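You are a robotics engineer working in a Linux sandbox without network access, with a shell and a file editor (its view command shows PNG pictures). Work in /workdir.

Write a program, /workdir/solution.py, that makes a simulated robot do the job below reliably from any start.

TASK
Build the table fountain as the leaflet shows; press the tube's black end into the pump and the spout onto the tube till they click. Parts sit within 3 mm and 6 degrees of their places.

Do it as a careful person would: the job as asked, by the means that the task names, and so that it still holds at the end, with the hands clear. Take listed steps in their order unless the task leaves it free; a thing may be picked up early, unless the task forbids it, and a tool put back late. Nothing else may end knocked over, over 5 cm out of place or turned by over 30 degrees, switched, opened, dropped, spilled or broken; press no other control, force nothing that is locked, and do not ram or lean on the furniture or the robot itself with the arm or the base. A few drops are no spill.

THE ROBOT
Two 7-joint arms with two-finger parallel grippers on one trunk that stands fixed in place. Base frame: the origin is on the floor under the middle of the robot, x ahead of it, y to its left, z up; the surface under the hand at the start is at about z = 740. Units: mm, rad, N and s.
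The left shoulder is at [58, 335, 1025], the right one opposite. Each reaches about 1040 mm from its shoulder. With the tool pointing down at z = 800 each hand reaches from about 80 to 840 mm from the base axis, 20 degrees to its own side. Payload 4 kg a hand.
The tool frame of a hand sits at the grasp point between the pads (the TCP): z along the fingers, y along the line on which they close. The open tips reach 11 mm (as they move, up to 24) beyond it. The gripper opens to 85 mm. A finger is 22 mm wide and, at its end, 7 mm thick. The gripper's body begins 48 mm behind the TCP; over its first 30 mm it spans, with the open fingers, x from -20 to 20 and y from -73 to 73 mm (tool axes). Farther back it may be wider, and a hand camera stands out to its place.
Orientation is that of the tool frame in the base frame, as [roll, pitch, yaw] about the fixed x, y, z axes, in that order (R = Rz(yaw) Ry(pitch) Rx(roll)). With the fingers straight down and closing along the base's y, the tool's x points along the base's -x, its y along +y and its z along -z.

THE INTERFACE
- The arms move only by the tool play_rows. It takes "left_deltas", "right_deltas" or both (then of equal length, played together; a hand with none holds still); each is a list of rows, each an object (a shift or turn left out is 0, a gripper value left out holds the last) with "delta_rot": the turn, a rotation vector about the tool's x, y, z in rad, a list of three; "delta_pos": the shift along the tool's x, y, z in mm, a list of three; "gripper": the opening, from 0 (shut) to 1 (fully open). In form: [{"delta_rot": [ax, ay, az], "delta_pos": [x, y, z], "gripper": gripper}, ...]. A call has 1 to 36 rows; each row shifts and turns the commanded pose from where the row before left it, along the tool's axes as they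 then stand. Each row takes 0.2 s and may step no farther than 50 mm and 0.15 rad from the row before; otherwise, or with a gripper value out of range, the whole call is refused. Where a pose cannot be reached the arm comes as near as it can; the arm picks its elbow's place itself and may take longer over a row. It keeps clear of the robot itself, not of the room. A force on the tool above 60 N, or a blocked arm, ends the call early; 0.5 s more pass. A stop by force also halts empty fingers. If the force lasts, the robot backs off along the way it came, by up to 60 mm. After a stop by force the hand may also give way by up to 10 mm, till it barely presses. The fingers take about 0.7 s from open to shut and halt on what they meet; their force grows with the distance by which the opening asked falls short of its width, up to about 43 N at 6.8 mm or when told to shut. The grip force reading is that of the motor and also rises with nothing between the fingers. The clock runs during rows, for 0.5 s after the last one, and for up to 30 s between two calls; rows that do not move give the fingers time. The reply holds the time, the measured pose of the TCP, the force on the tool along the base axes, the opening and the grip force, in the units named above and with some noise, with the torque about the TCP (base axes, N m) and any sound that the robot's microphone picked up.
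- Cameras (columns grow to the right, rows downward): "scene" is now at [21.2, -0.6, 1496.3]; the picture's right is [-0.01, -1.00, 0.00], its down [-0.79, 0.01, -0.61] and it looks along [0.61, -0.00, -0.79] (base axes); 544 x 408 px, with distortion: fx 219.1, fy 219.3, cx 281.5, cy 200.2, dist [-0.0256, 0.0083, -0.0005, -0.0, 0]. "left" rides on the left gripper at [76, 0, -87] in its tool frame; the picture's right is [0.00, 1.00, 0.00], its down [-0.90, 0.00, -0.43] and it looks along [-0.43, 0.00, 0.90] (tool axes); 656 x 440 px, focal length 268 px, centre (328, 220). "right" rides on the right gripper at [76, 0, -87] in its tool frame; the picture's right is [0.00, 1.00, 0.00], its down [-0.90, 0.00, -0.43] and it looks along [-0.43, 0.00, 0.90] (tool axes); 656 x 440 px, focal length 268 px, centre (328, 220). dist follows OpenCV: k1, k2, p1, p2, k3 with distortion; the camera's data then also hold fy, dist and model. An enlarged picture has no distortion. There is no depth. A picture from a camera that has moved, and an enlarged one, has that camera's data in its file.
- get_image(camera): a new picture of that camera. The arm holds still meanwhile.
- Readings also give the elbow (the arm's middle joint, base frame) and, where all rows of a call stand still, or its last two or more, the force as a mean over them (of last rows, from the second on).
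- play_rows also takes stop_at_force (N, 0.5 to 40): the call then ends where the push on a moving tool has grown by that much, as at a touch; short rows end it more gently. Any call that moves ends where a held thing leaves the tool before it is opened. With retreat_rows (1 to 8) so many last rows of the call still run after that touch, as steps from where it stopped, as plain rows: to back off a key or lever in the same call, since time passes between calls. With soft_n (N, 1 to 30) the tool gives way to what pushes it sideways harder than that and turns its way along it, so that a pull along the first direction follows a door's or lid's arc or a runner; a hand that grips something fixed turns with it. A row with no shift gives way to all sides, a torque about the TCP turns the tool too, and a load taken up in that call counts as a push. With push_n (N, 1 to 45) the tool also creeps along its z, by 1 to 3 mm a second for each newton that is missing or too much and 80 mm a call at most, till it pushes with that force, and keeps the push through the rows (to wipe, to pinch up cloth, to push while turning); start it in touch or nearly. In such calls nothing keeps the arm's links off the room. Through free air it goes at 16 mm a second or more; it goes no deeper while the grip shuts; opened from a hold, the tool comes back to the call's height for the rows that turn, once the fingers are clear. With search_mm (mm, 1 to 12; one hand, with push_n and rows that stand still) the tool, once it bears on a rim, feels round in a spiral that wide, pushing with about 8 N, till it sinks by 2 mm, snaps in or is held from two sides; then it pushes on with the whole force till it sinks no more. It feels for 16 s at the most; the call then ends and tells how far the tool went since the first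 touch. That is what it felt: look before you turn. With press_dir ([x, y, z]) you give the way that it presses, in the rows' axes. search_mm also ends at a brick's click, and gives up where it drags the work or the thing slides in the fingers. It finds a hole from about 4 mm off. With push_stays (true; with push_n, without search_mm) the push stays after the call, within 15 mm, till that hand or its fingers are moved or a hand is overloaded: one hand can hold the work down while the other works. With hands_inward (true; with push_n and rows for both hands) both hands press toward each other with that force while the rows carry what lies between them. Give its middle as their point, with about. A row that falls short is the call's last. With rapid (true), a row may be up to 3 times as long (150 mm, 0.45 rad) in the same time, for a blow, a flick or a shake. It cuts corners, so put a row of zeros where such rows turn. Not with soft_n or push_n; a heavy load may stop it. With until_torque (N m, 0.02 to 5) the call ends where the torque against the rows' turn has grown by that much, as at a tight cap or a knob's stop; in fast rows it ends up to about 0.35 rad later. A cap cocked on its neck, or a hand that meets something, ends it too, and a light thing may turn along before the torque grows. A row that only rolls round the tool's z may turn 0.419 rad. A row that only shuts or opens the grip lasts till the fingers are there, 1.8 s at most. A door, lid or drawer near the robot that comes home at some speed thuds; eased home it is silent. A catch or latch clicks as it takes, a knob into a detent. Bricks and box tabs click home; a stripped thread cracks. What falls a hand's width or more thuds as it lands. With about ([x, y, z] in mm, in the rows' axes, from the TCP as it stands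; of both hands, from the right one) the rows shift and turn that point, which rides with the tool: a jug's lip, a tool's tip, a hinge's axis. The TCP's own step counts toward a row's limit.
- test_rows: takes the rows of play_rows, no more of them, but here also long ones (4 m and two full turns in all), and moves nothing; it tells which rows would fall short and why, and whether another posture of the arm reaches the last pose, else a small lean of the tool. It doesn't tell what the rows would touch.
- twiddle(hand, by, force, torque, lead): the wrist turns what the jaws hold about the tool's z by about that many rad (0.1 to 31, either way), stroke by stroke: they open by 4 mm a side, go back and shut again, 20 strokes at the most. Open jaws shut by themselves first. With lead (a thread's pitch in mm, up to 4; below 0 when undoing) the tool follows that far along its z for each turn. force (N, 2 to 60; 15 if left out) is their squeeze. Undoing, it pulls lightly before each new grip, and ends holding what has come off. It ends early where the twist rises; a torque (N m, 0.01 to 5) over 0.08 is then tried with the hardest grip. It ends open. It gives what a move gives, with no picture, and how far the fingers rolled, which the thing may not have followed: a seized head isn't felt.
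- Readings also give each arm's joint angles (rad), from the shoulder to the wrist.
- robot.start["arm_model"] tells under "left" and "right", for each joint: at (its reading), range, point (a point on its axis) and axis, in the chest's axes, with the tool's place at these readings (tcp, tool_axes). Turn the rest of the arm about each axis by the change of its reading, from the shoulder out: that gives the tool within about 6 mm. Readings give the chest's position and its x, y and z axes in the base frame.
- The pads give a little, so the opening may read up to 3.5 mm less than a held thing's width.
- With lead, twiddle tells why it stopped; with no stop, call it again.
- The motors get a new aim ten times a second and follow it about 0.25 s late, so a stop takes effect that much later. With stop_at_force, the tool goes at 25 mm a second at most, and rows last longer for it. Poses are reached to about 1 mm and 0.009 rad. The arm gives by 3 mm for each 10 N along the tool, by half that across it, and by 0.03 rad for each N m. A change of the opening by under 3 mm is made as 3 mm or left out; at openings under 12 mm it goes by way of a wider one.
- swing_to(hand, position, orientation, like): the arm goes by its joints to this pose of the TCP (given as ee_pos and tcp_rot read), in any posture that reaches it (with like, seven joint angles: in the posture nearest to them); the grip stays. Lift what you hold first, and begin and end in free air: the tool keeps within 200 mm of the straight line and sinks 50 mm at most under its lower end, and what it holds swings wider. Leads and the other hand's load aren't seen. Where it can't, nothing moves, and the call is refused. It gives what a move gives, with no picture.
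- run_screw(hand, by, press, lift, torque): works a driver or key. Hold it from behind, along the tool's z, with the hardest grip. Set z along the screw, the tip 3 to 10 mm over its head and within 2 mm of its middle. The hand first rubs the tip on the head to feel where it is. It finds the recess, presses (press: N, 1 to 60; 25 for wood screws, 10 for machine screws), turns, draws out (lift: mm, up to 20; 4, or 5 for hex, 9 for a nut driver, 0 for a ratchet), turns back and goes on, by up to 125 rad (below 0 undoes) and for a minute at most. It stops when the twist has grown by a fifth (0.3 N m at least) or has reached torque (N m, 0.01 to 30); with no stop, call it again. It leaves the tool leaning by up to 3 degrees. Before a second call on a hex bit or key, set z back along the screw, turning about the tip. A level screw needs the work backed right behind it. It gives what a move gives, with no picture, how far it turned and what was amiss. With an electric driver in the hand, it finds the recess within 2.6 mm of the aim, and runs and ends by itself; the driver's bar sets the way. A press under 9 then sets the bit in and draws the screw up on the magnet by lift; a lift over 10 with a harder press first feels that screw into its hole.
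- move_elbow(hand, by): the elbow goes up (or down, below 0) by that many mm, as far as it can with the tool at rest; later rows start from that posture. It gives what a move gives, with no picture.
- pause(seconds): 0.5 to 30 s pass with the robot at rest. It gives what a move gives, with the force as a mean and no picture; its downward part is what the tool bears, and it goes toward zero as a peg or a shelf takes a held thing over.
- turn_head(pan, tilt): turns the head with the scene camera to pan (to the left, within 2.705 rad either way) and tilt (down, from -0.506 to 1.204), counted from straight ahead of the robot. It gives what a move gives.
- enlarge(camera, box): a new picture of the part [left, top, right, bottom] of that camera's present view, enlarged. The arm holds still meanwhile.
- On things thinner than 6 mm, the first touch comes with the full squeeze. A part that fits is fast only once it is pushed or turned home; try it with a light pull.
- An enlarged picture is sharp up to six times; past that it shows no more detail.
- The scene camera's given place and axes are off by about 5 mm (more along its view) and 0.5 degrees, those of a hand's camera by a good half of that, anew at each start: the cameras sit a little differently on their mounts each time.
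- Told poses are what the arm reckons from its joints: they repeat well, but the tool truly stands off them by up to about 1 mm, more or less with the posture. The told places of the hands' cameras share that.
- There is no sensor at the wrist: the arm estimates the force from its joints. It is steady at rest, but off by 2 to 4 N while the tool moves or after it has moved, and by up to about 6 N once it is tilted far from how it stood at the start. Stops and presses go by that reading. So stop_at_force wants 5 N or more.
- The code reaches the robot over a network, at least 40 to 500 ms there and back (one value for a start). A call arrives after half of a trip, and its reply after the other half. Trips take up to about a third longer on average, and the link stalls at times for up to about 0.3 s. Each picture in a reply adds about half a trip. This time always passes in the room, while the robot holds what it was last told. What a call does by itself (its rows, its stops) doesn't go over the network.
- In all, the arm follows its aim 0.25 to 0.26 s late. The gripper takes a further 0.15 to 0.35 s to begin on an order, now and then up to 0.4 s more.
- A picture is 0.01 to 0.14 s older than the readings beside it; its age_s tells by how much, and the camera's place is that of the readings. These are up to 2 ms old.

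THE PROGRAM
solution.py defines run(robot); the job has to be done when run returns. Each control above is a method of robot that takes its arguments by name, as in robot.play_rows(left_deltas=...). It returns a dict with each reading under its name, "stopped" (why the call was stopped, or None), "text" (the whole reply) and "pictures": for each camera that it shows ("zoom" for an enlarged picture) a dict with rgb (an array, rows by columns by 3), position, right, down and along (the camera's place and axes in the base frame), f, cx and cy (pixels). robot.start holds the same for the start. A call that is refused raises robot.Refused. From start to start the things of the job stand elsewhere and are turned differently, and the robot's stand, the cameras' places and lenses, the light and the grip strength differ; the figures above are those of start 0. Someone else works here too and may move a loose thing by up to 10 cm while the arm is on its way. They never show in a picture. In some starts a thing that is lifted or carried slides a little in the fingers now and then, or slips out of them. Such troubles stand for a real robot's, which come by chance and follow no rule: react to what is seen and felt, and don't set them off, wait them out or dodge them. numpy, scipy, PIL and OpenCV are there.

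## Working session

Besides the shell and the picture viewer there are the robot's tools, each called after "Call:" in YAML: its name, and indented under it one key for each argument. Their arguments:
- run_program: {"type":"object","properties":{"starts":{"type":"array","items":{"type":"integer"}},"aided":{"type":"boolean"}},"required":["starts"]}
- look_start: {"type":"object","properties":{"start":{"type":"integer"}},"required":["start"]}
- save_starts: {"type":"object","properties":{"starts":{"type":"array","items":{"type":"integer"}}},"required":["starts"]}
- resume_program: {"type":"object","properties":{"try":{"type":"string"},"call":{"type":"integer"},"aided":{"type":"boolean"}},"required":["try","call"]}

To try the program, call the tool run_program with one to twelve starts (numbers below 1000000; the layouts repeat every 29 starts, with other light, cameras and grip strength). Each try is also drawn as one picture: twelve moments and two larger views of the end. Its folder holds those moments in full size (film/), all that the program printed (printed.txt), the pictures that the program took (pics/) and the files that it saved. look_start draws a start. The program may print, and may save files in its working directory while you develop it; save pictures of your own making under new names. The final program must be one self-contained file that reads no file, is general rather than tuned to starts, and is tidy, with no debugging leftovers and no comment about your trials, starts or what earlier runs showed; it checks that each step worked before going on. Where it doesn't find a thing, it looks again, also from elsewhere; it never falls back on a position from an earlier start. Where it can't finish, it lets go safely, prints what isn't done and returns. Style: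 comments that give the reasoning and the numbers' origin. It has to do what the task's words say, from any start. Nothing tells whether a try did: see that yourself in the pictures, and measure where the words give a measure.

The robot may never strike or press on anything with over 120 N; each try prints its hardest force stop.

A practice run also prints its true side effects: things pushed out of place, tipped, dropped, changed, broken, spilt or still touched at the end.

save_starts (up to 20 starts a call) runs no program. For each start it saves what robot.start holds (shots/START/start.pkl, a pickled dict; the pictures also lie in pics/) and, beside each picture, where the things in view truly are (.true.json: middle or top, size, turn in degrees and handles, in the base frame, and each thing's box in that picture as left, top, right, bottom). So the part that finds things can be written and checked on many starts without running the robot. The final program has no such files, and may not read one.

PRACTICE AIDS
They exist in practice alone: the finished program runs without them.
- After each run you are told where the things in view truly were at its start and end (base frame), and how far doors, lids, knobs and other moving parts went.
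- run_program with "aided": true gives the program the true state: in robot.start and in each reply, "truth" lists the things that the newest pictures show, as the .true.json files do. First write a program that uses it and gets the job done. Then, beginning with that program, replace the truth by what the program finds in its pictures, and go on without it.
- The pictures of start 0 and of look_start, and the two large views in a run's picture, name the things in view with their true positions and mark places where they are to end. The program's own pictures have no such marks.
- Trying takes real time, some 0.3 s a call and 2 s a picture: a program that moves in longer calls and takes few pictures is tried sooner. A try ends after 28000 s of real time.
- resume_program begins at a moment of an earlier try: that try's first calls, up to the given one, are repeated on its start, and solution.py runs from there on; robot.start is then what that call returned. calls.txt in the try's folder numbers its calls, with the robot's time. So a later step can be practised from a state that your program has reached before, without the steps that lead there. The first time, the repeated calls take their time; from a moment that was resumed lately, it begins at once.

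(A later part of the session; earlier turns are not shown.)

View /tmp/c.png

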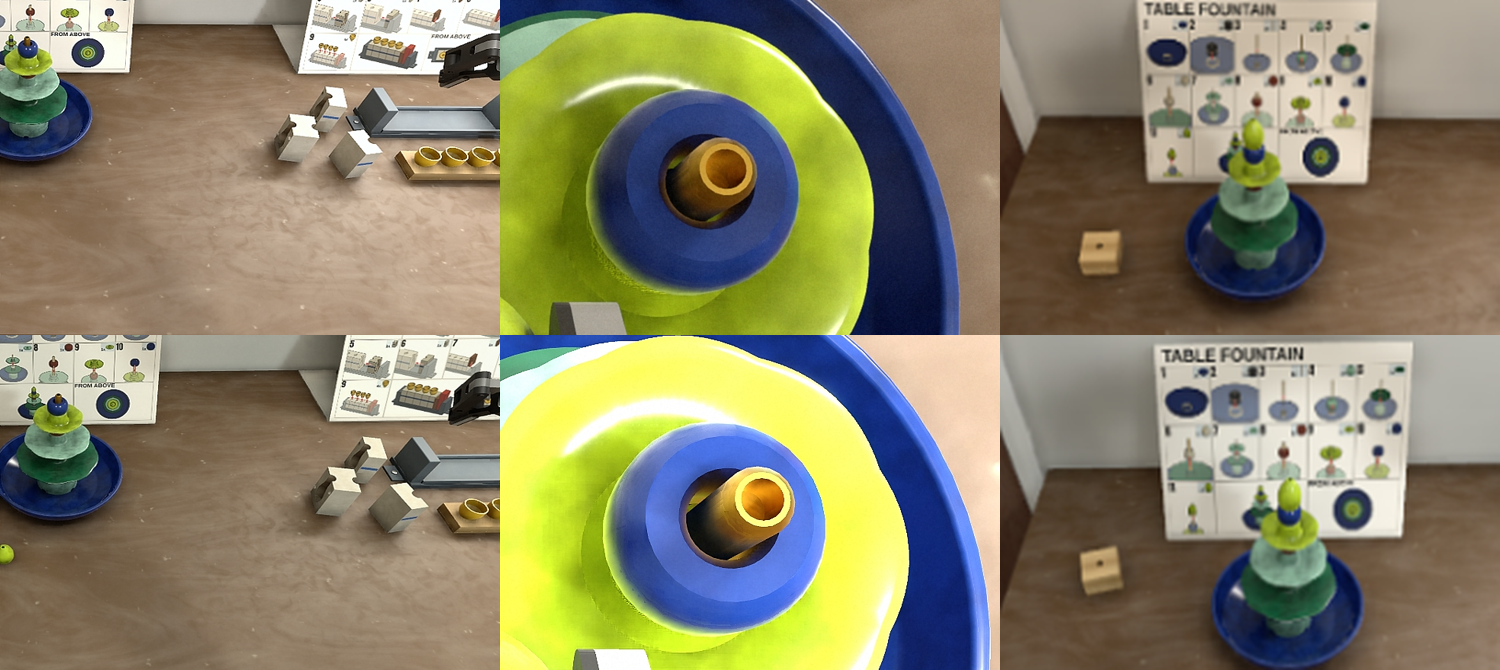

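Call:
run_program:
  starts: [290000,319001,348002,377003,406004,435005,464006,493007,522008,551009,580010,609011]

```text
start 290000: the program ran to its end; ended at 611 s after 284 calls; force stops 0; side effects: none; picture: runs/028_start290000/film.png
truly, at the start (base frame, mm): cordless fountain pump middle [470.0, 156.0, 761.0], turned 94.0 degrees; pump cover middle [652.0, 216.0, 774.0], turned -85.0 degrees; large fountain dish middle [511.0, -250.0, 753.0], turned -100.0 degrees; white glazed bead middle [493.0, 45.0, 752.0], turned -11.0 degrees; middle fountain dish middle [706.0, -195.0, 753.0], turned -85.0 degrees; brown glazed bead middle [907.0, 270.0, 752.0], turned -127.0 degrees; small fountain dish middle [748.0, 179.0, 753.0], turned -90.0 degrees; blue glazed bead middle [574.0, 413.0, 752.0], turned 9.0 degrees; brass riser tube middle [748.0, 299.0, 847.0], turned 112.0 degrees; bud spout middle [414.0, 20.0, 758.0], turned -133.0 degrees; tube block middle [748.0, 299.0, 757.0], turned -68.0 degrees; fountain basin middle [680.0, 20.0, 765.0], turned -90.0 degrees
truly, at the end (base frame, mm): cordless fountain pump middle [681.0, 20.0, 770.0], turned 89.0 degrees; pump cover middle [681.0, 19.0, 783.0], turned -99.0 degrees; large fountain dish middle [681.0, 19.0, 830.0], turned -75.0 degrees; white glazed bead middle [681.0, 20.0, 855.0], turned 46.0 degrees; middle fountain dish middle [681.0, 20.0, 880.0], turned -68.0 degrees; brown glazed bead middle [682.0, 19.0, 905.0], turned -109.0 degrees; small fountain dish middle [681.0, 21.0, 930.0], turned -63.0 degrees; blue glazed bead middle [681.0, 21.0, 955.0], turned -27.0 degrees; brass riser tube middle [681.0, 20.0, 880.0], turned 87.0 degrees; bud spout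 middle [681.0, 20.0, 988.0], turned -148.0 degrees; keyed mould end middle [580.0, -552.0, 779.0], turned -80.0 degrees; middle mould piece middle [620.0, -458.0, 779.0], turned 80.0 degrees; slip funnel middle [575.0, -675.0, 769.0], turned -90.0 degrees; socketed mould end middle [700.0, -545.0, 779.0], turned -102.0 degrees
truly, parts that move: door lever turns from 0 (shut) to 40 (open) degrees: -0 at the start, -0 to -0 on the way, -0 at the end
pump: it does not stand where it seemed to
The fountain is built.

start 319001: the program ran to its end; ended at 500 s after 259 calls; force stops 0; side effects: none; picture: runs/028_start319001/film.png
truly, at the start (base frame, mm): cordless fountain pump middle [574.0, 361.0, 761.0], turned 140.0 degrees; pump cover middle [642.0, 253.0, 774.0], turned 64.0 degrees; large fountain dish middle [549.0, -258.0, 753.0], turned -52.0 degrees; white glazed bead middle [755.0, 501.0, 752.0], turned 87.0 degrees; middle fountain dish middle [724.0, -156.0, 753.0], turned -95.0 degrees; brown glazed bead middle [480.0, 309.0, 752.0], turned -123.0 degrees; small fountain dish middle [750.0, 220.0, 753.0], turned -90.0 degrees; blue glazed bead middle [418.0, 146.0, 752.0], turned 39.0 degrees; brass riser tube middle [765.0, 328.0, 847.0], turned 109.0 degrees; bud spout middle [420.0, 48.0, 758.0], turned 64.0 degrees; fountain basin middle [630.0, 70.0, 765.0], turned -90.0 degrees
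truly, at the end (base frame, mm): cordless fountain pump middle [630.0, 70.0, 770.0], turned 111.0 degrees; pump cover middle [631.0, 70.0, 783.0], turned 43.0 degrees; large fountain dish middle [630.0, 71.0, 830.0], turned -13.0 degrees; middle fountain dish middle [630.0, 70.0, 880.0], turned -75.0 degrees; brown glazed bead middle [631.0, 69.0, 905.0], turned -65.0 degrees; small fountain dish middle [631.0, 70.0, 930.0], turned -91.0 degrees; blue glazed bead middle [631.0, 70.0, 955.0], turned 42.0 degrees; brass riser tube middle [630.0, 70.0, 880.0], turned 59.0 degrees; bud spout middle [630.0, 70.0, 988.0], turned 87.0 degrees; keyed mould end middle [530.0, -502.0, 779.0], turned -80.0 degrees; middle mould piece middle [570.0, -408.0, 779.0], turned 80.0 degrees; slip funnel middle [525.0, -625.0, 769.0], turned -90.0 degrees; socketed mould end middle [650.0, -495.0, 779.0], turned -102.0 degrees; slip funnel middle [525.0, -671.0, 769.0], turned -90.0 degrees; slip funnel middle [525.0, -717.0, 769.0], turned -90.0 degrees
truly, parts that move: door lever turns from 0 (shut) to 40 (open) degrees: -0 at the start, -0 to -0 on the way, -0 at the end
The fountain is built.

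start 348002: the program ran to its end; ended at 469 s after 261 calls; force stops 0; side effects: none; picture: runs/028_start348002/film.png
truly, at the start (base frame, mm): cordless fountain pump middle [454.0, 60.0, 761.0], turned -174.0 degrees; pump cover middle [621.0, 239.0, 774.0], turned 95.0 degrees; large fountain dish middle [563.0, -287.0, 753.0], turned 165.0 degrees; white glazed bead middle [891.0, 268.0, 752.0], turned -26.0 degrees; middle fountain dish middle [725.0, -224.0, 753.0], turned -92.0 degrees; brown glazed bead middle [555.0, 130.0, 752.0], turned 35.0 degrees; small fountain dish middle [636.0, 132.0, 753.0], turned -93.0 degrees; blue glazed bead middle [398.0, 166.0, 752.0], turned -3.0 degrees; brass riser tube middle [722.0, 276.0, 847.0], turned 89.0 degrees; bud spout middle [436.0, -26.0, 758.0], turned -79.0 degrees; fountain basin middle [630.0, -30.0, 765.0], turned -90.0 degrees; middle mould piece middle [570.0, -508.0, 779.0], turned 80.0 degrees
truly, at the end (base frame, mm): cordless fountain pump middle [631.0, -29.0, 770.0], turned -170.0 degrees; pump cover middle [632.0, -29.0, 783.0], turned 76.0 degrees; large fountain dish middle [630.0, -29.0, 830.0], turned 138.0 degrees; white glazed bead middle [631.0, -29.0, 855.0], turned -33.0 degrees; middle fountain dish middle [631.0, -30.0, 880.0], turned -74.0 degrees; brown glazed bead middle [631.0, -29.0, 905.0], turned 25.0 degrees; small fountain dish middle [631.0, -29.0, 930.0], turned -48.0 degrees; blue glazed bead middle [631.0, -30.0, 955.0], turned 10.0 degrees; brass riser tube middle [631.0, -29.0, 880.0], turned 65.0 degrees; bud spout middle [631.0, -29.0, 988.0], turned -90.0 degrees; middle mould piece middle [570.0, -508.0, 779.0], turned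 80.0 degrees; keyed mould end middle [531.0, -601.0, 779.0], turned -80.0 degrees; socketed mould end middle [650.0, -595.0, 779.0], turned -102.0 degrees; slip funnel middle [525.0, -725.0, 769.0], turned -90.0 degrees
truly, parts that move: door lever turns from 0 (shut) to 40 (open) degrees: -0 at the start, -0 to -0 on the way, -0 at the end
The fountain is built.

start 377003: the program ran to its end; ended at 490 s after 268 calls; force stops 0; side effects: none; picture: runs/028_start377003/film.png
truly, at the start (base frame, mm): cordless fountain pump middle [473.0, -82.0, 761.0], turned -100.0 degrees; pump cover middle [651.0, 128.0, 774.0], turned -70.0 degrees; large fountain dish middle [600.0, -377.0, 753.0], turned -88.0 degrees; white glazed bead middle [735.0, 167.0, 752.0], turned 1.0 degrees; middle fountain dish middle [770.0, -297.0, 753.0], turned -73.0 degrees; brown glazed bead middle [721.0, 308.0, 752.0], turned 149.0 degrees; small fountain dish middle [867.0, 228.0, 753.0], turned -19.0 degrees; blue glazed bead middle [523.0, 151.0, 752.0], turned -114.0 degrees; brass riser tube middle [743.0, 232.0, 847.0], turned 98.0 degrees; bud spout middle [422.0, -227.0, 758.0], turned -121.0 degrees; tube block middle [743.0, 232.0, 757.0], turned -82.0 degrees; fountain basin middle [680.0, -80.0, 765.0], turned -90.0 degrees; middle mould piece middle [620.0, -558.0, 779.0], turned 80.0 degrees
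truly, at the end (base frame, mm): cordless fountain pump middle [681.0, -80.0, 770.0], turned -110.0 degrees; pump cover middle [681.0, -81.0, 783.0], turned -84.0 degrees; large fountain dish middle [681.0, -79.0, 830.0], turned -61.0 degrees; white glazed bead middle [680.0, -79.0, 855.0], turned -33.0 degrees; middle fountain dish middle [680.0, -80.0, 880.0], turned -50.0 degrees; brown glazed bead middle [681.0, -81.0, 905.0], turned 147.0 degrees; small fountain dish middle [681.0, -80.0, 930.0], turned -47.0 degrees; blue glazed bead middle [681.0, -81.0, 955.0], turned -126.0 degrees; brass riser tube middle [681.0, -80.0, 880.0], turned 72.0 degrees; bud spout middle [681.0, -80.0, 988.0], turned -98.0 degrees; middle mould piece middle [620.0, -558.0, 779.0], turned 80.0 degrees; keyed mould end middle [581.0, -651.0, 779.0], turned -80.0 degrees
truly, parts that move: door lever turns from 0 (shut) to 40 (open) degrees: -0 at the start, -0 to -0 on the way, -0 at the end
The fountain is built.

start 406004: the program ran to its end; ended at 491 s after 264 calls; force stops 0; side effects: none; picture: runs/028_start406004/film.png
truly, at the start (base frame, mm): cordless fountain pump middle [548.0, 245.0, 761.0], turned 82.0 degrees; pump cover middle [446.0, 27.0, 774.0], turned 115.0 degrees; large fountain dish middle [568.0, -261.0, 753.0], turned 8.0 degrees; white glazed bead middle [579.0, 343.0, 752.0], turned 9.0 degrees; middle fountain dish middle [731.0, -178.0, 753.0], turned -87.0 degrees; brown glazed bead middle [469.0, 179.0, 752.0], turned -17.0 degrees; small fountain dish middle [690.0, 188.0, 753.0], turned -92.0 degrees; blue glazed bead middle [499.0, 315.0, 752.0], turned -83.0 degrees; brass riser tube middle [694.0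, 314.0, 847.0], turned 110.0 degrees; bud spout middle [494.0, -136.0, 758.0], turned -76.0 degrees; tube block middle [694.0, 314.0, 757.0], turned -70.0 degrees; fountain basin middle [630.0, 20.0, 765.0], turned -90.0 degrees
truly, at the end (base frame, mm): cordless fountain pump middle [630.0, 21.0, 770.0], turned 64.0 degrees; pump cover middle [630.0, 21.0, 783.0], turned 62.0 degrees; large fountain dish middle [631.0, 21.0, 830.0], turned 52.0 degrees; white glazed bead middle [631.0, 21.0, 855.0], turned 49.0 degrees; middle fountain dish middle [630.0, 21.0, 880.0], turned -69.0 degrees; brown glazed bead middle [631.0, 21.0, 905.0], turned -26.0 degrees; small fountain dish middle [631.0, 20.0, 930.0], turned -68.0 degrees; blue glazed bead middle [631.0, 20.0, 955.0], turned -139.0 degrees; brass riser tube middle [630.0, 21.0, 880.0], turned 56.0 degrees; bud spout middle [630.0, 21.0, 988.0], turned -70.0 degrees; keyed mould end middle [530.0, -552.0, 779.0], turned -80.0 degrees; middle mould piece middle [570.0, -458.0, 779.0], turned 80.0 degrees; slip funnel middle [525.0, -675.0, 769.0], turned -90.0 degrees; socketed mould end middle [650.0, -545.0, 779.0], turned -102.0 degrees; slip funnel middle [525.0, -721.0, 769.0], turned -90.0 degrees
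The fountain is built.

start 435005: the program ran to its end; ended at 644 s after 304 calls; force stops 0; side effects: none; picture: runs/028_start435005/film.png
truly, at the start (base frame, mm): cordless fountain pump middle [542.0, 239.0, 761.0], turned -70.0 degrees; pump cover middle [414.0, 106.0, 774.0], turned 125.0 degrees; large fountain dish middle [520.0, -278.0, 753.0], turned -111.0 degrees; white glazed bead middle [757.0, 362.0, 752.0], turned 94.0 degrees; middle fountain dish middle [762.0, -299.0, 753.0], turned -123.0 degrees; brown glazed bead middle [908.0, 282.0, 752.0], turned -22.0 degrees; small fountain dish middle [780.0, 224.0, 753.0], turned 176.0 degrees; blue glazed bead middle [411.0, 235.0, 752.0], turned 31.0 degrees; brass riser tube middle [677.0, 256.0, 847.0], turned 87.0 degrees; bud spout middle [640.0, 178.0, 758.0], turned 110.0 degrees; tube block middle [677.0, 256.0, 757.0], turned -93.0 degrees; fountain basin middle [680.0, 20.0, 765.0], turned -90.0 degrees
truly, at the end (base frame, mm): cordless fountain pump middle [681.0, 20.0, 770.0], turned -55.0 degrees; pump cover middle [681.0, 21.0, 783.0], turned 96.0 degrees; large fountain dish middle [681.0, 20.0, 830.0], turned -148.0 degrees; white glazed bead middle [680.0, 20.0, 855.0], turned 84.0 degrees; middle fountain dish middle [680.0, 20.0, 880.0], turned -91.0 degrees; brown glazed bead middle [681.0, 19.0, 905.0], turned -5.0 degrees; small fountain dish middle [681.0, 20.0, 930.0], turned 162.0 degrees; blue glazed bead middle [681.0, 19.0, 955.0], turned 0.0 degrees; brass riser tube middle [681.0, 20.0, 880.0], turned 72.0 degrees; bud spout middle [681.0, 20.0, 988.0], turned 134.0 degrees; keyed mould end middle [580.0, -552.0, 779.0], turned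 -80.0 degrees; middle mould piece middle [620.0, -458.0, 779.0], turned 80.0 degrees; slip funnel middle [575.0, -675.0, 769.0], turned -90.0 degrees; socketed mould end middle [700.0, -545.0, 779.0], turned -102.0 degrees
truly, parts that move: door lever turns from 0 (shut) to 40 (open) degrees: -0 at the start, -0 to -0 on the way, -0 at the end
pump: stopped in row 4 (left hand): the held thing left the tool; the commanded pose is now the measured one
spout: it does not stand where it seemed to
The fountain is built.

start 464006: the program ran to its end; ended at 528 s after 272 calls; force stops 0; side effects: none; picture: runs/028_start464006/film.png
truly, at the start (base frame, mm): cordless fountain pump middle [528.0, 228.0, 761.0], turned -91.0 degrees; pump cover middle [461.0, 330.0, 774.0], turned 146.0 degrees; large fountain dish middle [486.0, -264.0, 753.0], turned 109.0 degrees; white glazed bead middle [562.0, 383.0, 752.0], turned 107.0 degrees; middle fountain dish middle [700.0, -231.0, 753.0], turned -103.0 degrees; brown glazed bead middle [748.0, 275.0, 752.0], turned 51.0 degrees; small fountain dish middle [732.0, 176.0, 753.0], turned -91.0 degrees; blue glazed bead middle [483.0, 136.0, 752.0], turned 18.0 degrees; brass riser tube middle [612.0, 286.0, 847.0], turned 128.0 degrees; bud spout middle [432.0, -5.0, 758.0], turned 177.0 degrees; tube block middle [612.0, 286.0, 757.0], turned -52.0 degrees; fountain basin middle [630.0, -30.0, 765.0], turned -90.0 degrees
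truly, at the end (base frame, mm): cordless fountain pump middle [631.0, -29.0, 770.0], turned -110.0 degrees; pump cover middle [631.0, -30.0, 783.0], turned 164.0 degrees; large fountain dish middle [630.0, -29.0, 830.0], turned 56.0 degrees; white glazed bead middle [631.0, -30.0, 855.0], turned 47.0 degrees; middle fountain dish middle [631.0, -29.0, 880.0], turned -85.0 degrees; brown glazed bead middle [631.0, -29.0, 905.0], turned 51.0 degrees; small fountain dish middle [631.0, -29.0, 930.0], turned -111.0 degrees; blue glazed bead middle [631.0, -29.0, 955.0], turned 20.0 degrees; brass riser tube middle [631.0, -29.0, 880.0], turned 102.0 degrees; bud spout middle [631.0, -29.0, 988.0], turned 164.0 degrees; middle mould piece middle [570.0, -508.0, 779.0], turned 80.0 degrees; keyed mould end middle [531.0, -601.0, 779.0], turned -80.0 degrees; socketed mould end middle [650.0, -595.0, 779.0], turned -102.0 degrees; slip funnel middle [525.0, -725.0, 769.0], turned -90.0 degrees
truly, parts that move: door lever turns from 0 (shut) to 40 (open) degrees: -0 at the start, -0 to -0 on the way, -0 at the end
The fountain is built.

start 493007: the program ran to its end; ended at 487 s after 277 calls; force stops 0; side effects: none; picture: runs/028_start493007/film.png
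truly, at the start (base frame, mm): cordless fountain pump middle [483.0, 162.0, 761.0], turned 5.0 degrees; pump cover middle [571.0, 441.0, 774.0], turned -18.0 degrees; large fountain dish middle [480.0, -170.0, 753.0], turned -79.0 degrees; white glazed bead middle [528.0, 229.0, 752.0], turned -17.0 degrees; middle fountain dish middle [737.0, -135.0, 753.0], turned -80.0 degrees; brown glazed bead middle [592.0, 228.0, 752.0], turned -68.0 degrees; small fountain dish middle [778.0, 228.0, 753.0], turned -96.0 degrees; blue glazed bead middle [888.0, 371.0, 752.0], turned 110.0 degrees; brass riser tube middle [711.0, 325.0, 847.0], turned 91.0 degrees; bud spout middle [477.0, 1.0, 758.0], turned -166.0 degrees; middle mould piece middle [620.0, -408.0, 779.0], turned 80.0 degrees
truly, at the end (base frame, mm): cordless fountain pump middle [681.0, 70.0, 770.0], turned 4.0 degrees; pump cover middle [680.0, 70.0, 783.0], turned -62.0 degrees; large fountain dish middle [681.0, 69.0, 830.0], turned -49.0 degrees; white glazed bead middle [681.0, 70.0, 855.0], turned -68.0 degrees; middle fountain dish middle [681.0, 70.0, 880.0], turned -66.0 degrees; brown glazed bead middle [680.0, 69.0, 905.0], turned -80.0 degrees; small fountain dish middle [681.0, 69.0, 930.0], turned -82.0 degrees; blue glazed bead middle [681.0, 70.0, 955.0], turned 85.0 degrees; brass riser tube middle [681.0, 70.0, 880.0], turned 70.0 degrees; bud spout middle [681.0, 70.0, 988.0], turned -150.0 degrees; keyed mould end middle [580.0, -502.0, 779.0], turned -80.0 degrees; middle mould piece middle [620.0, -408.0, 779.0], turned 80.0 degrees; slip funnel middle [575.0, -625.0, 769.0], turned -90.0 degrees; slip funnel middle [575.0, -671.0, 769.0], turned -90.0 degrees; socketed mould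 end middle [700.0, -495.0, 779.0], turned -102.0 degrees; slip funnel middle [575.0, -717.0, 769.0], turned -90.0 degrees
truly, parts that move: door lever turns from 0 (shut) to 40 (open) degrees: -0 at the start, -0 to -0 on the way, -0 at the end
The fountain is built.

start 522008: the program ran to its end; ended at 616 s after 306 calls; force stops 0; side effects: none; picture: runs/028_start522008/film.png
truly, at the start (base frame, mm): cordless fountain pump middle [455.0, -75.0, 761.0], turned -170.0 degrees; pump cover middle [562.0, 305.0, 774.0], turned -171.0 degrees; large fountain dish middle [549.0, -265.0, 753.0], turned 47.0 degrees; white glazed bead middle [814.0, 289.0, 752.0], turned -72.0 degrees; middle fountain dish middle [735.0, -155.0, 753.0], turned -90.0 degrees; brown glazed bead middle [366.0, 196.0, 752.0], turned -7.0 degrees; small fountain dish middle [697.0, 190.0, 753.0], turned -87.0 degrees; blue glazed bead middle [737.0, 422.0, 752.0], turned 154.0 degrees; brass riser tube middle [735.0, 281.0, 847.0], turned 93.0 degrees; bud spout middle [770.0, -261.0, 758.0], turned -101.0 degrees; fountain basin middle [630.0, 20.0, 765.0], turned -90.0 degrees; middle mould piece middle [570.0, -458.0, 779.0], turned 80.0 degrees
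truly, at the end (base frame, mm): pump cover middle [632.0, 20.0, 783.0], turned -141.0 degrees; large fountain dish middle [631.0, 19.0, 830.0], turned 122.0 degrees; white glazed bead middle [630.0, 21.0, 855.0], turned -99.0 degrees; middle fountain dish middle [631.0, 21.0, 880.0], turned -82.0 degrees; brown glazed bead middle [631.0, 21.0, 905.0], turned 48.0 degrees; small fountain dish middle [631.0, 20.0, 930.0], turned -96.0 degrees; blue glazed bead middle [631.0, 20.0, 955.0], turned 115.0 degrees; bud spout middle [631.0, 20.0, 988.0], turned -74.0 degrees; keyed mould end middle [530.0, -551.0, 779.0], turned -80.0 degrees; middle mould piece middle [570.0, -458.0, 779.0], turned 80.0 degrees; slip funnel middle [525.0, -675.0, 769.0], turned -90.0 degrees; socketed mould end middle [650.0, -545.0, 779.0], turned -102.0 degrees; slip funnel middle [525.0, -721.0, 769.0], turned -90.0 degrees
truly, parts that move: door lever turns from 0 (shut) to 40 (open) degrees: -0 at the start, -0 to -0 on the way, -0 at the end
white bead: it has been moved
The fountain is built.

start 551009: the program ran to its end; ended at 457 s after 279 calls; force stops 0; side effects: none; picture: runs/028_start551009/film.png
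truly, at the start (base frame, mm): cordless fountain pump middle [466.0, 238.0, 761.0], turned 88.0 degrees; pump cover middle [586.0, 196.0, 774.0], turned -84.0 degrees; large fountain dish middle [527.0, -316.0, 753.0], turned 16.0 degrees; white glazed bead middle [701.0, 338.0, 752.0], turned -125.0 degrees; middle fountain dish middle [720.0, -234.0, 753.0], turned 107.0 degrees; brown glazed bead middle [592.0, 308.0, 752.0], turned 155.0 degrees; small fountain dish middle [858.0, 265.0, 753.0], turned -166.0 degrees; blue glazed bead middle [438.0, 324.0, 752.0], turned 153.0 degrees; brass riser tube middle [710.0, 235.0, 847.0], turned 90.0 degrees; bud spout middle [398.0, 19.0, 758.0], turned 147.0 degrees; fountain basin middle [630.0, -30.0, 765.0], turned -90.0 degrees; tube block middle [710.0, 235.0, 757.0], turned -90.0 degrees; leaflet middle [899.0, -30.0, 873.0], turned -90.0 degrees; middle mould piece middle [570.0, -508.0, 779.0], turned 80.0 degrees
truly, at the end (base frame, mm): cordless fountain pump middle [631.0, -30.0, 770.0], turned 56.0 degrees; pump cover middle [632.0, -30.0, 783.0], turned -101.0 degrees; large fountain dish middle [630.0, -30.0, 830.0], turned -18.0 degrees; white glazed bead middle [632.0, -30.0, 855.0], turned -139.0 degrees; middle fountain dish middle [630.0, -30.0, 880.0], turned 128.0 degrees; brown glazed bead middle [632.0, -30.0, 905.0], turned 125.0 degrees; small fountain dish middle [631.0, -30.0, 930.0], turned 169.0 degrees; blue glazed bead middle [630.0, -29.0, 955.0], turned 143.0 degrees; brass riser tube middle [631.0, -30.0, 880.0], turned 45.0 degrees; bud spout middle [631.0, -30.0, 988.0], turned 130.0 degrees; middle mould piece middle [570.0, -508.0, 779.0], turned 80.0 degrees; keyed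 mould end middle [531.0, -601.0, 779.0], turned -80.0 degrees; socketed mould end middle [650.0, -595.0, 779.0], turned -102.0 degrees; slip funnel middle [525.0, -725.0, 769.0], turned -90.0 degrees
truly, parts that move: door lever turns from 0 (shut) to 40 (open) degrees: -0 at the start, -0 to -0 on the way, -0 at the end
pump: it does not stand where it seemed to
The fountain is built.

start 580010: the program ran to its end; ended at 467 s after 287 calls; force stops 0; side effects: none; picture: runs/028_start580010/film.png
truly, at the start (base frame, mm): cordless fountain pump middle [452.0, 381.0, 761.0], turned -114.0 degrees; pump cover middle [550.0, 277.0, 774.0], turned 88.0 degrees; large fountain dish middle [490.0, -300.0, 753.0], turned 120.0 degrees; white glazed bead middle [442.0, 172.0, 752.0], turned 147.0 degrees; middle fountain dish middle [719.0, -186.0, 753.0], turned -96.0 degrees; brown glazed bead middle [760.0, 339.0, 752.0], turned -77.0 degrees; small fountain dish middle [750.0, 170.0, 753.0], turned -90.0 degrees; blue glazed bead middle [588.0, 404.0, 752.0], turned 162.0 degrees; brass riser tube middle [646.0, 219.0, 847.0], turned 118.0 degrees; bud spout middle [394.0, -122.0, 758.0], turned -79.0 degrees; tube block middle [646.0, 219.0, 757.0], turned -62.0 degrees; fountain basin middle [630.0, 20.0, 765.0], turned -90.0 degrees
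truly, at the end (base frame, mm): cordless fountain pump middle [631.0, 21.0, 770.0], turned -109.0 degrees; pump cover middle [632.0, 20.0, 783.0], turned 37.0 degrees; large fountain dish middle [630.0, 21.0, 830.0], turned 78.0 degrees; white glazed bead middle [630.0, 21.0, 855.0], turned 126.0 degrees; middle fountain dish middle [631.0, 22.0, 880.0], turned -78.0 degrees; brown glazed bead middle [631.0, 20.0, 905.0], turned -104.0 degrees; small fountain dish middle [631.0, 21.0, 930.0], turned -105.0 degrees; blue glazed bead middle [631.0, 21.0, 955.0], turned 125.0 degrees; brass riser tube middle [631.0, 21.0, 880.0], turned 102.0 degrees; bud spout middle [631.0, 21.0, 988.0], turned -79.0 degrees; keyed mould end middle [530.0, -551.0, 779.0], turned -80.0 degrees; middle mould piece middle [570.0, -458.0, 779.0], turned 80.0 degrees; slip funnel middle [525.0, -675.0, 769.0], turned -90.0 degrees; socketed mould end middle [650.0, -545.0, 779.0], turned -102.0 degrees; slip funnel middle [525.0, -721.0, 769.0], turned -90.0 degrees
truly, parts that move: door lever turns from 0 (shut) to 40 (open) degrees: -0 at the start, -0 to -0 on the way, -0 at the end
small dish: it does not stand where it seemed to
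The fountain is built.

start 609011: the program ran to its end; ended at 475 s after 286 calls; force stops 0; side effects: none; picture: runs/028_start609011/film.png
truly, at the start (base frame, mm): cordless fountain pump middle [367.0, 72.0, 761.0], turned -13.0 degrees; pump cover middle [587.0, 51.0, 774.0], turned -90.0 degrees; large fountain dish middle [518.0, -438.0, 753.0], turned 63.0 degrees; white glazed bead middle [505.0, 44.0, 752.0], turned 68.0 degrees; middle fountain dish middle [696.0, -374.0, 753.0], turned -72.0 degrees; brown glazed bead middle [545.0, 127.0, 752.0], turned -104.0 degrees; small fountain dish middle [442.0, 211.0, 753.0], turned -172.0 degrees; blue glazed bead middle [597.0, 277.0, 752.0], turned 129.0 degrees; brass riser tube middle [676.0, 139.0, 847.0], turned 86.0 degrees; bud spout middle [443.0, -184.0, 758.0], turned 173.0 degrees; middle mould piece middle [571.0, -608.0, 779.0], turned 80.0 degrees; keyed mould end middle [531.0, -701.0, 779.0], turned -80.0 degrees; socketed mould end middle [650.0, -695.0, 779.0], turned -102.0 degrees; fountain basin middle [630.0, -130.0, 765.0], turned -90.0 degrees; tube block middle [676.0, 138.0, 757.0], turned -94.0 degrees
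truly, at the end (base frame, mm): cordless fountain pump middle [630.0, -130.0, 770.0], turned -44.0 degrees; pump cover middle [630.0, -129.0, 783.0], turned -105.0 degrees; large fountain dish middle [630.0, -131.0, 830.0], turned 155.0 degrees; white glazed bead middle [630.0, -130.0, 855.0], turned 63.0 degrees; middle fountain dish middle [630.0, -129.0, 880.0], turned -49.0 degrees; brown glazed bead middle [630.0, -130.0, 905.0], turned -128.0 degrees; small fountain dish middle [630.0, -130.0, 930.0], turned 177.0 degrees; blue glazed bead middle [630.0, -130.0, 955.0], turned 98.0 degrees; brass riser tube middle [630.0, -130.0, 880.0], turned 65.0 degrees; bud spout middle [630.0, -130.0, 988.0], turned -165.0 degrees; middle mould piece middle [571.0, -608.0, 779.0], turned 80.0 degrees; keyed mould end middle [531.0, -701.0, 779.0], turned -80.0 degrees
spout: it does not stand where it seemed to
The fountain is built.
```

```bash
cd /workdir && cmp solution.py dev/old/final_v2.py && echo same && python3 -m py_compile solution.py && wc -l solution.py && grep -nE "open\(|truth|DBG|pickle|np\.load|imread" solution.py | head
```

```text
same
1283 solution.py
```

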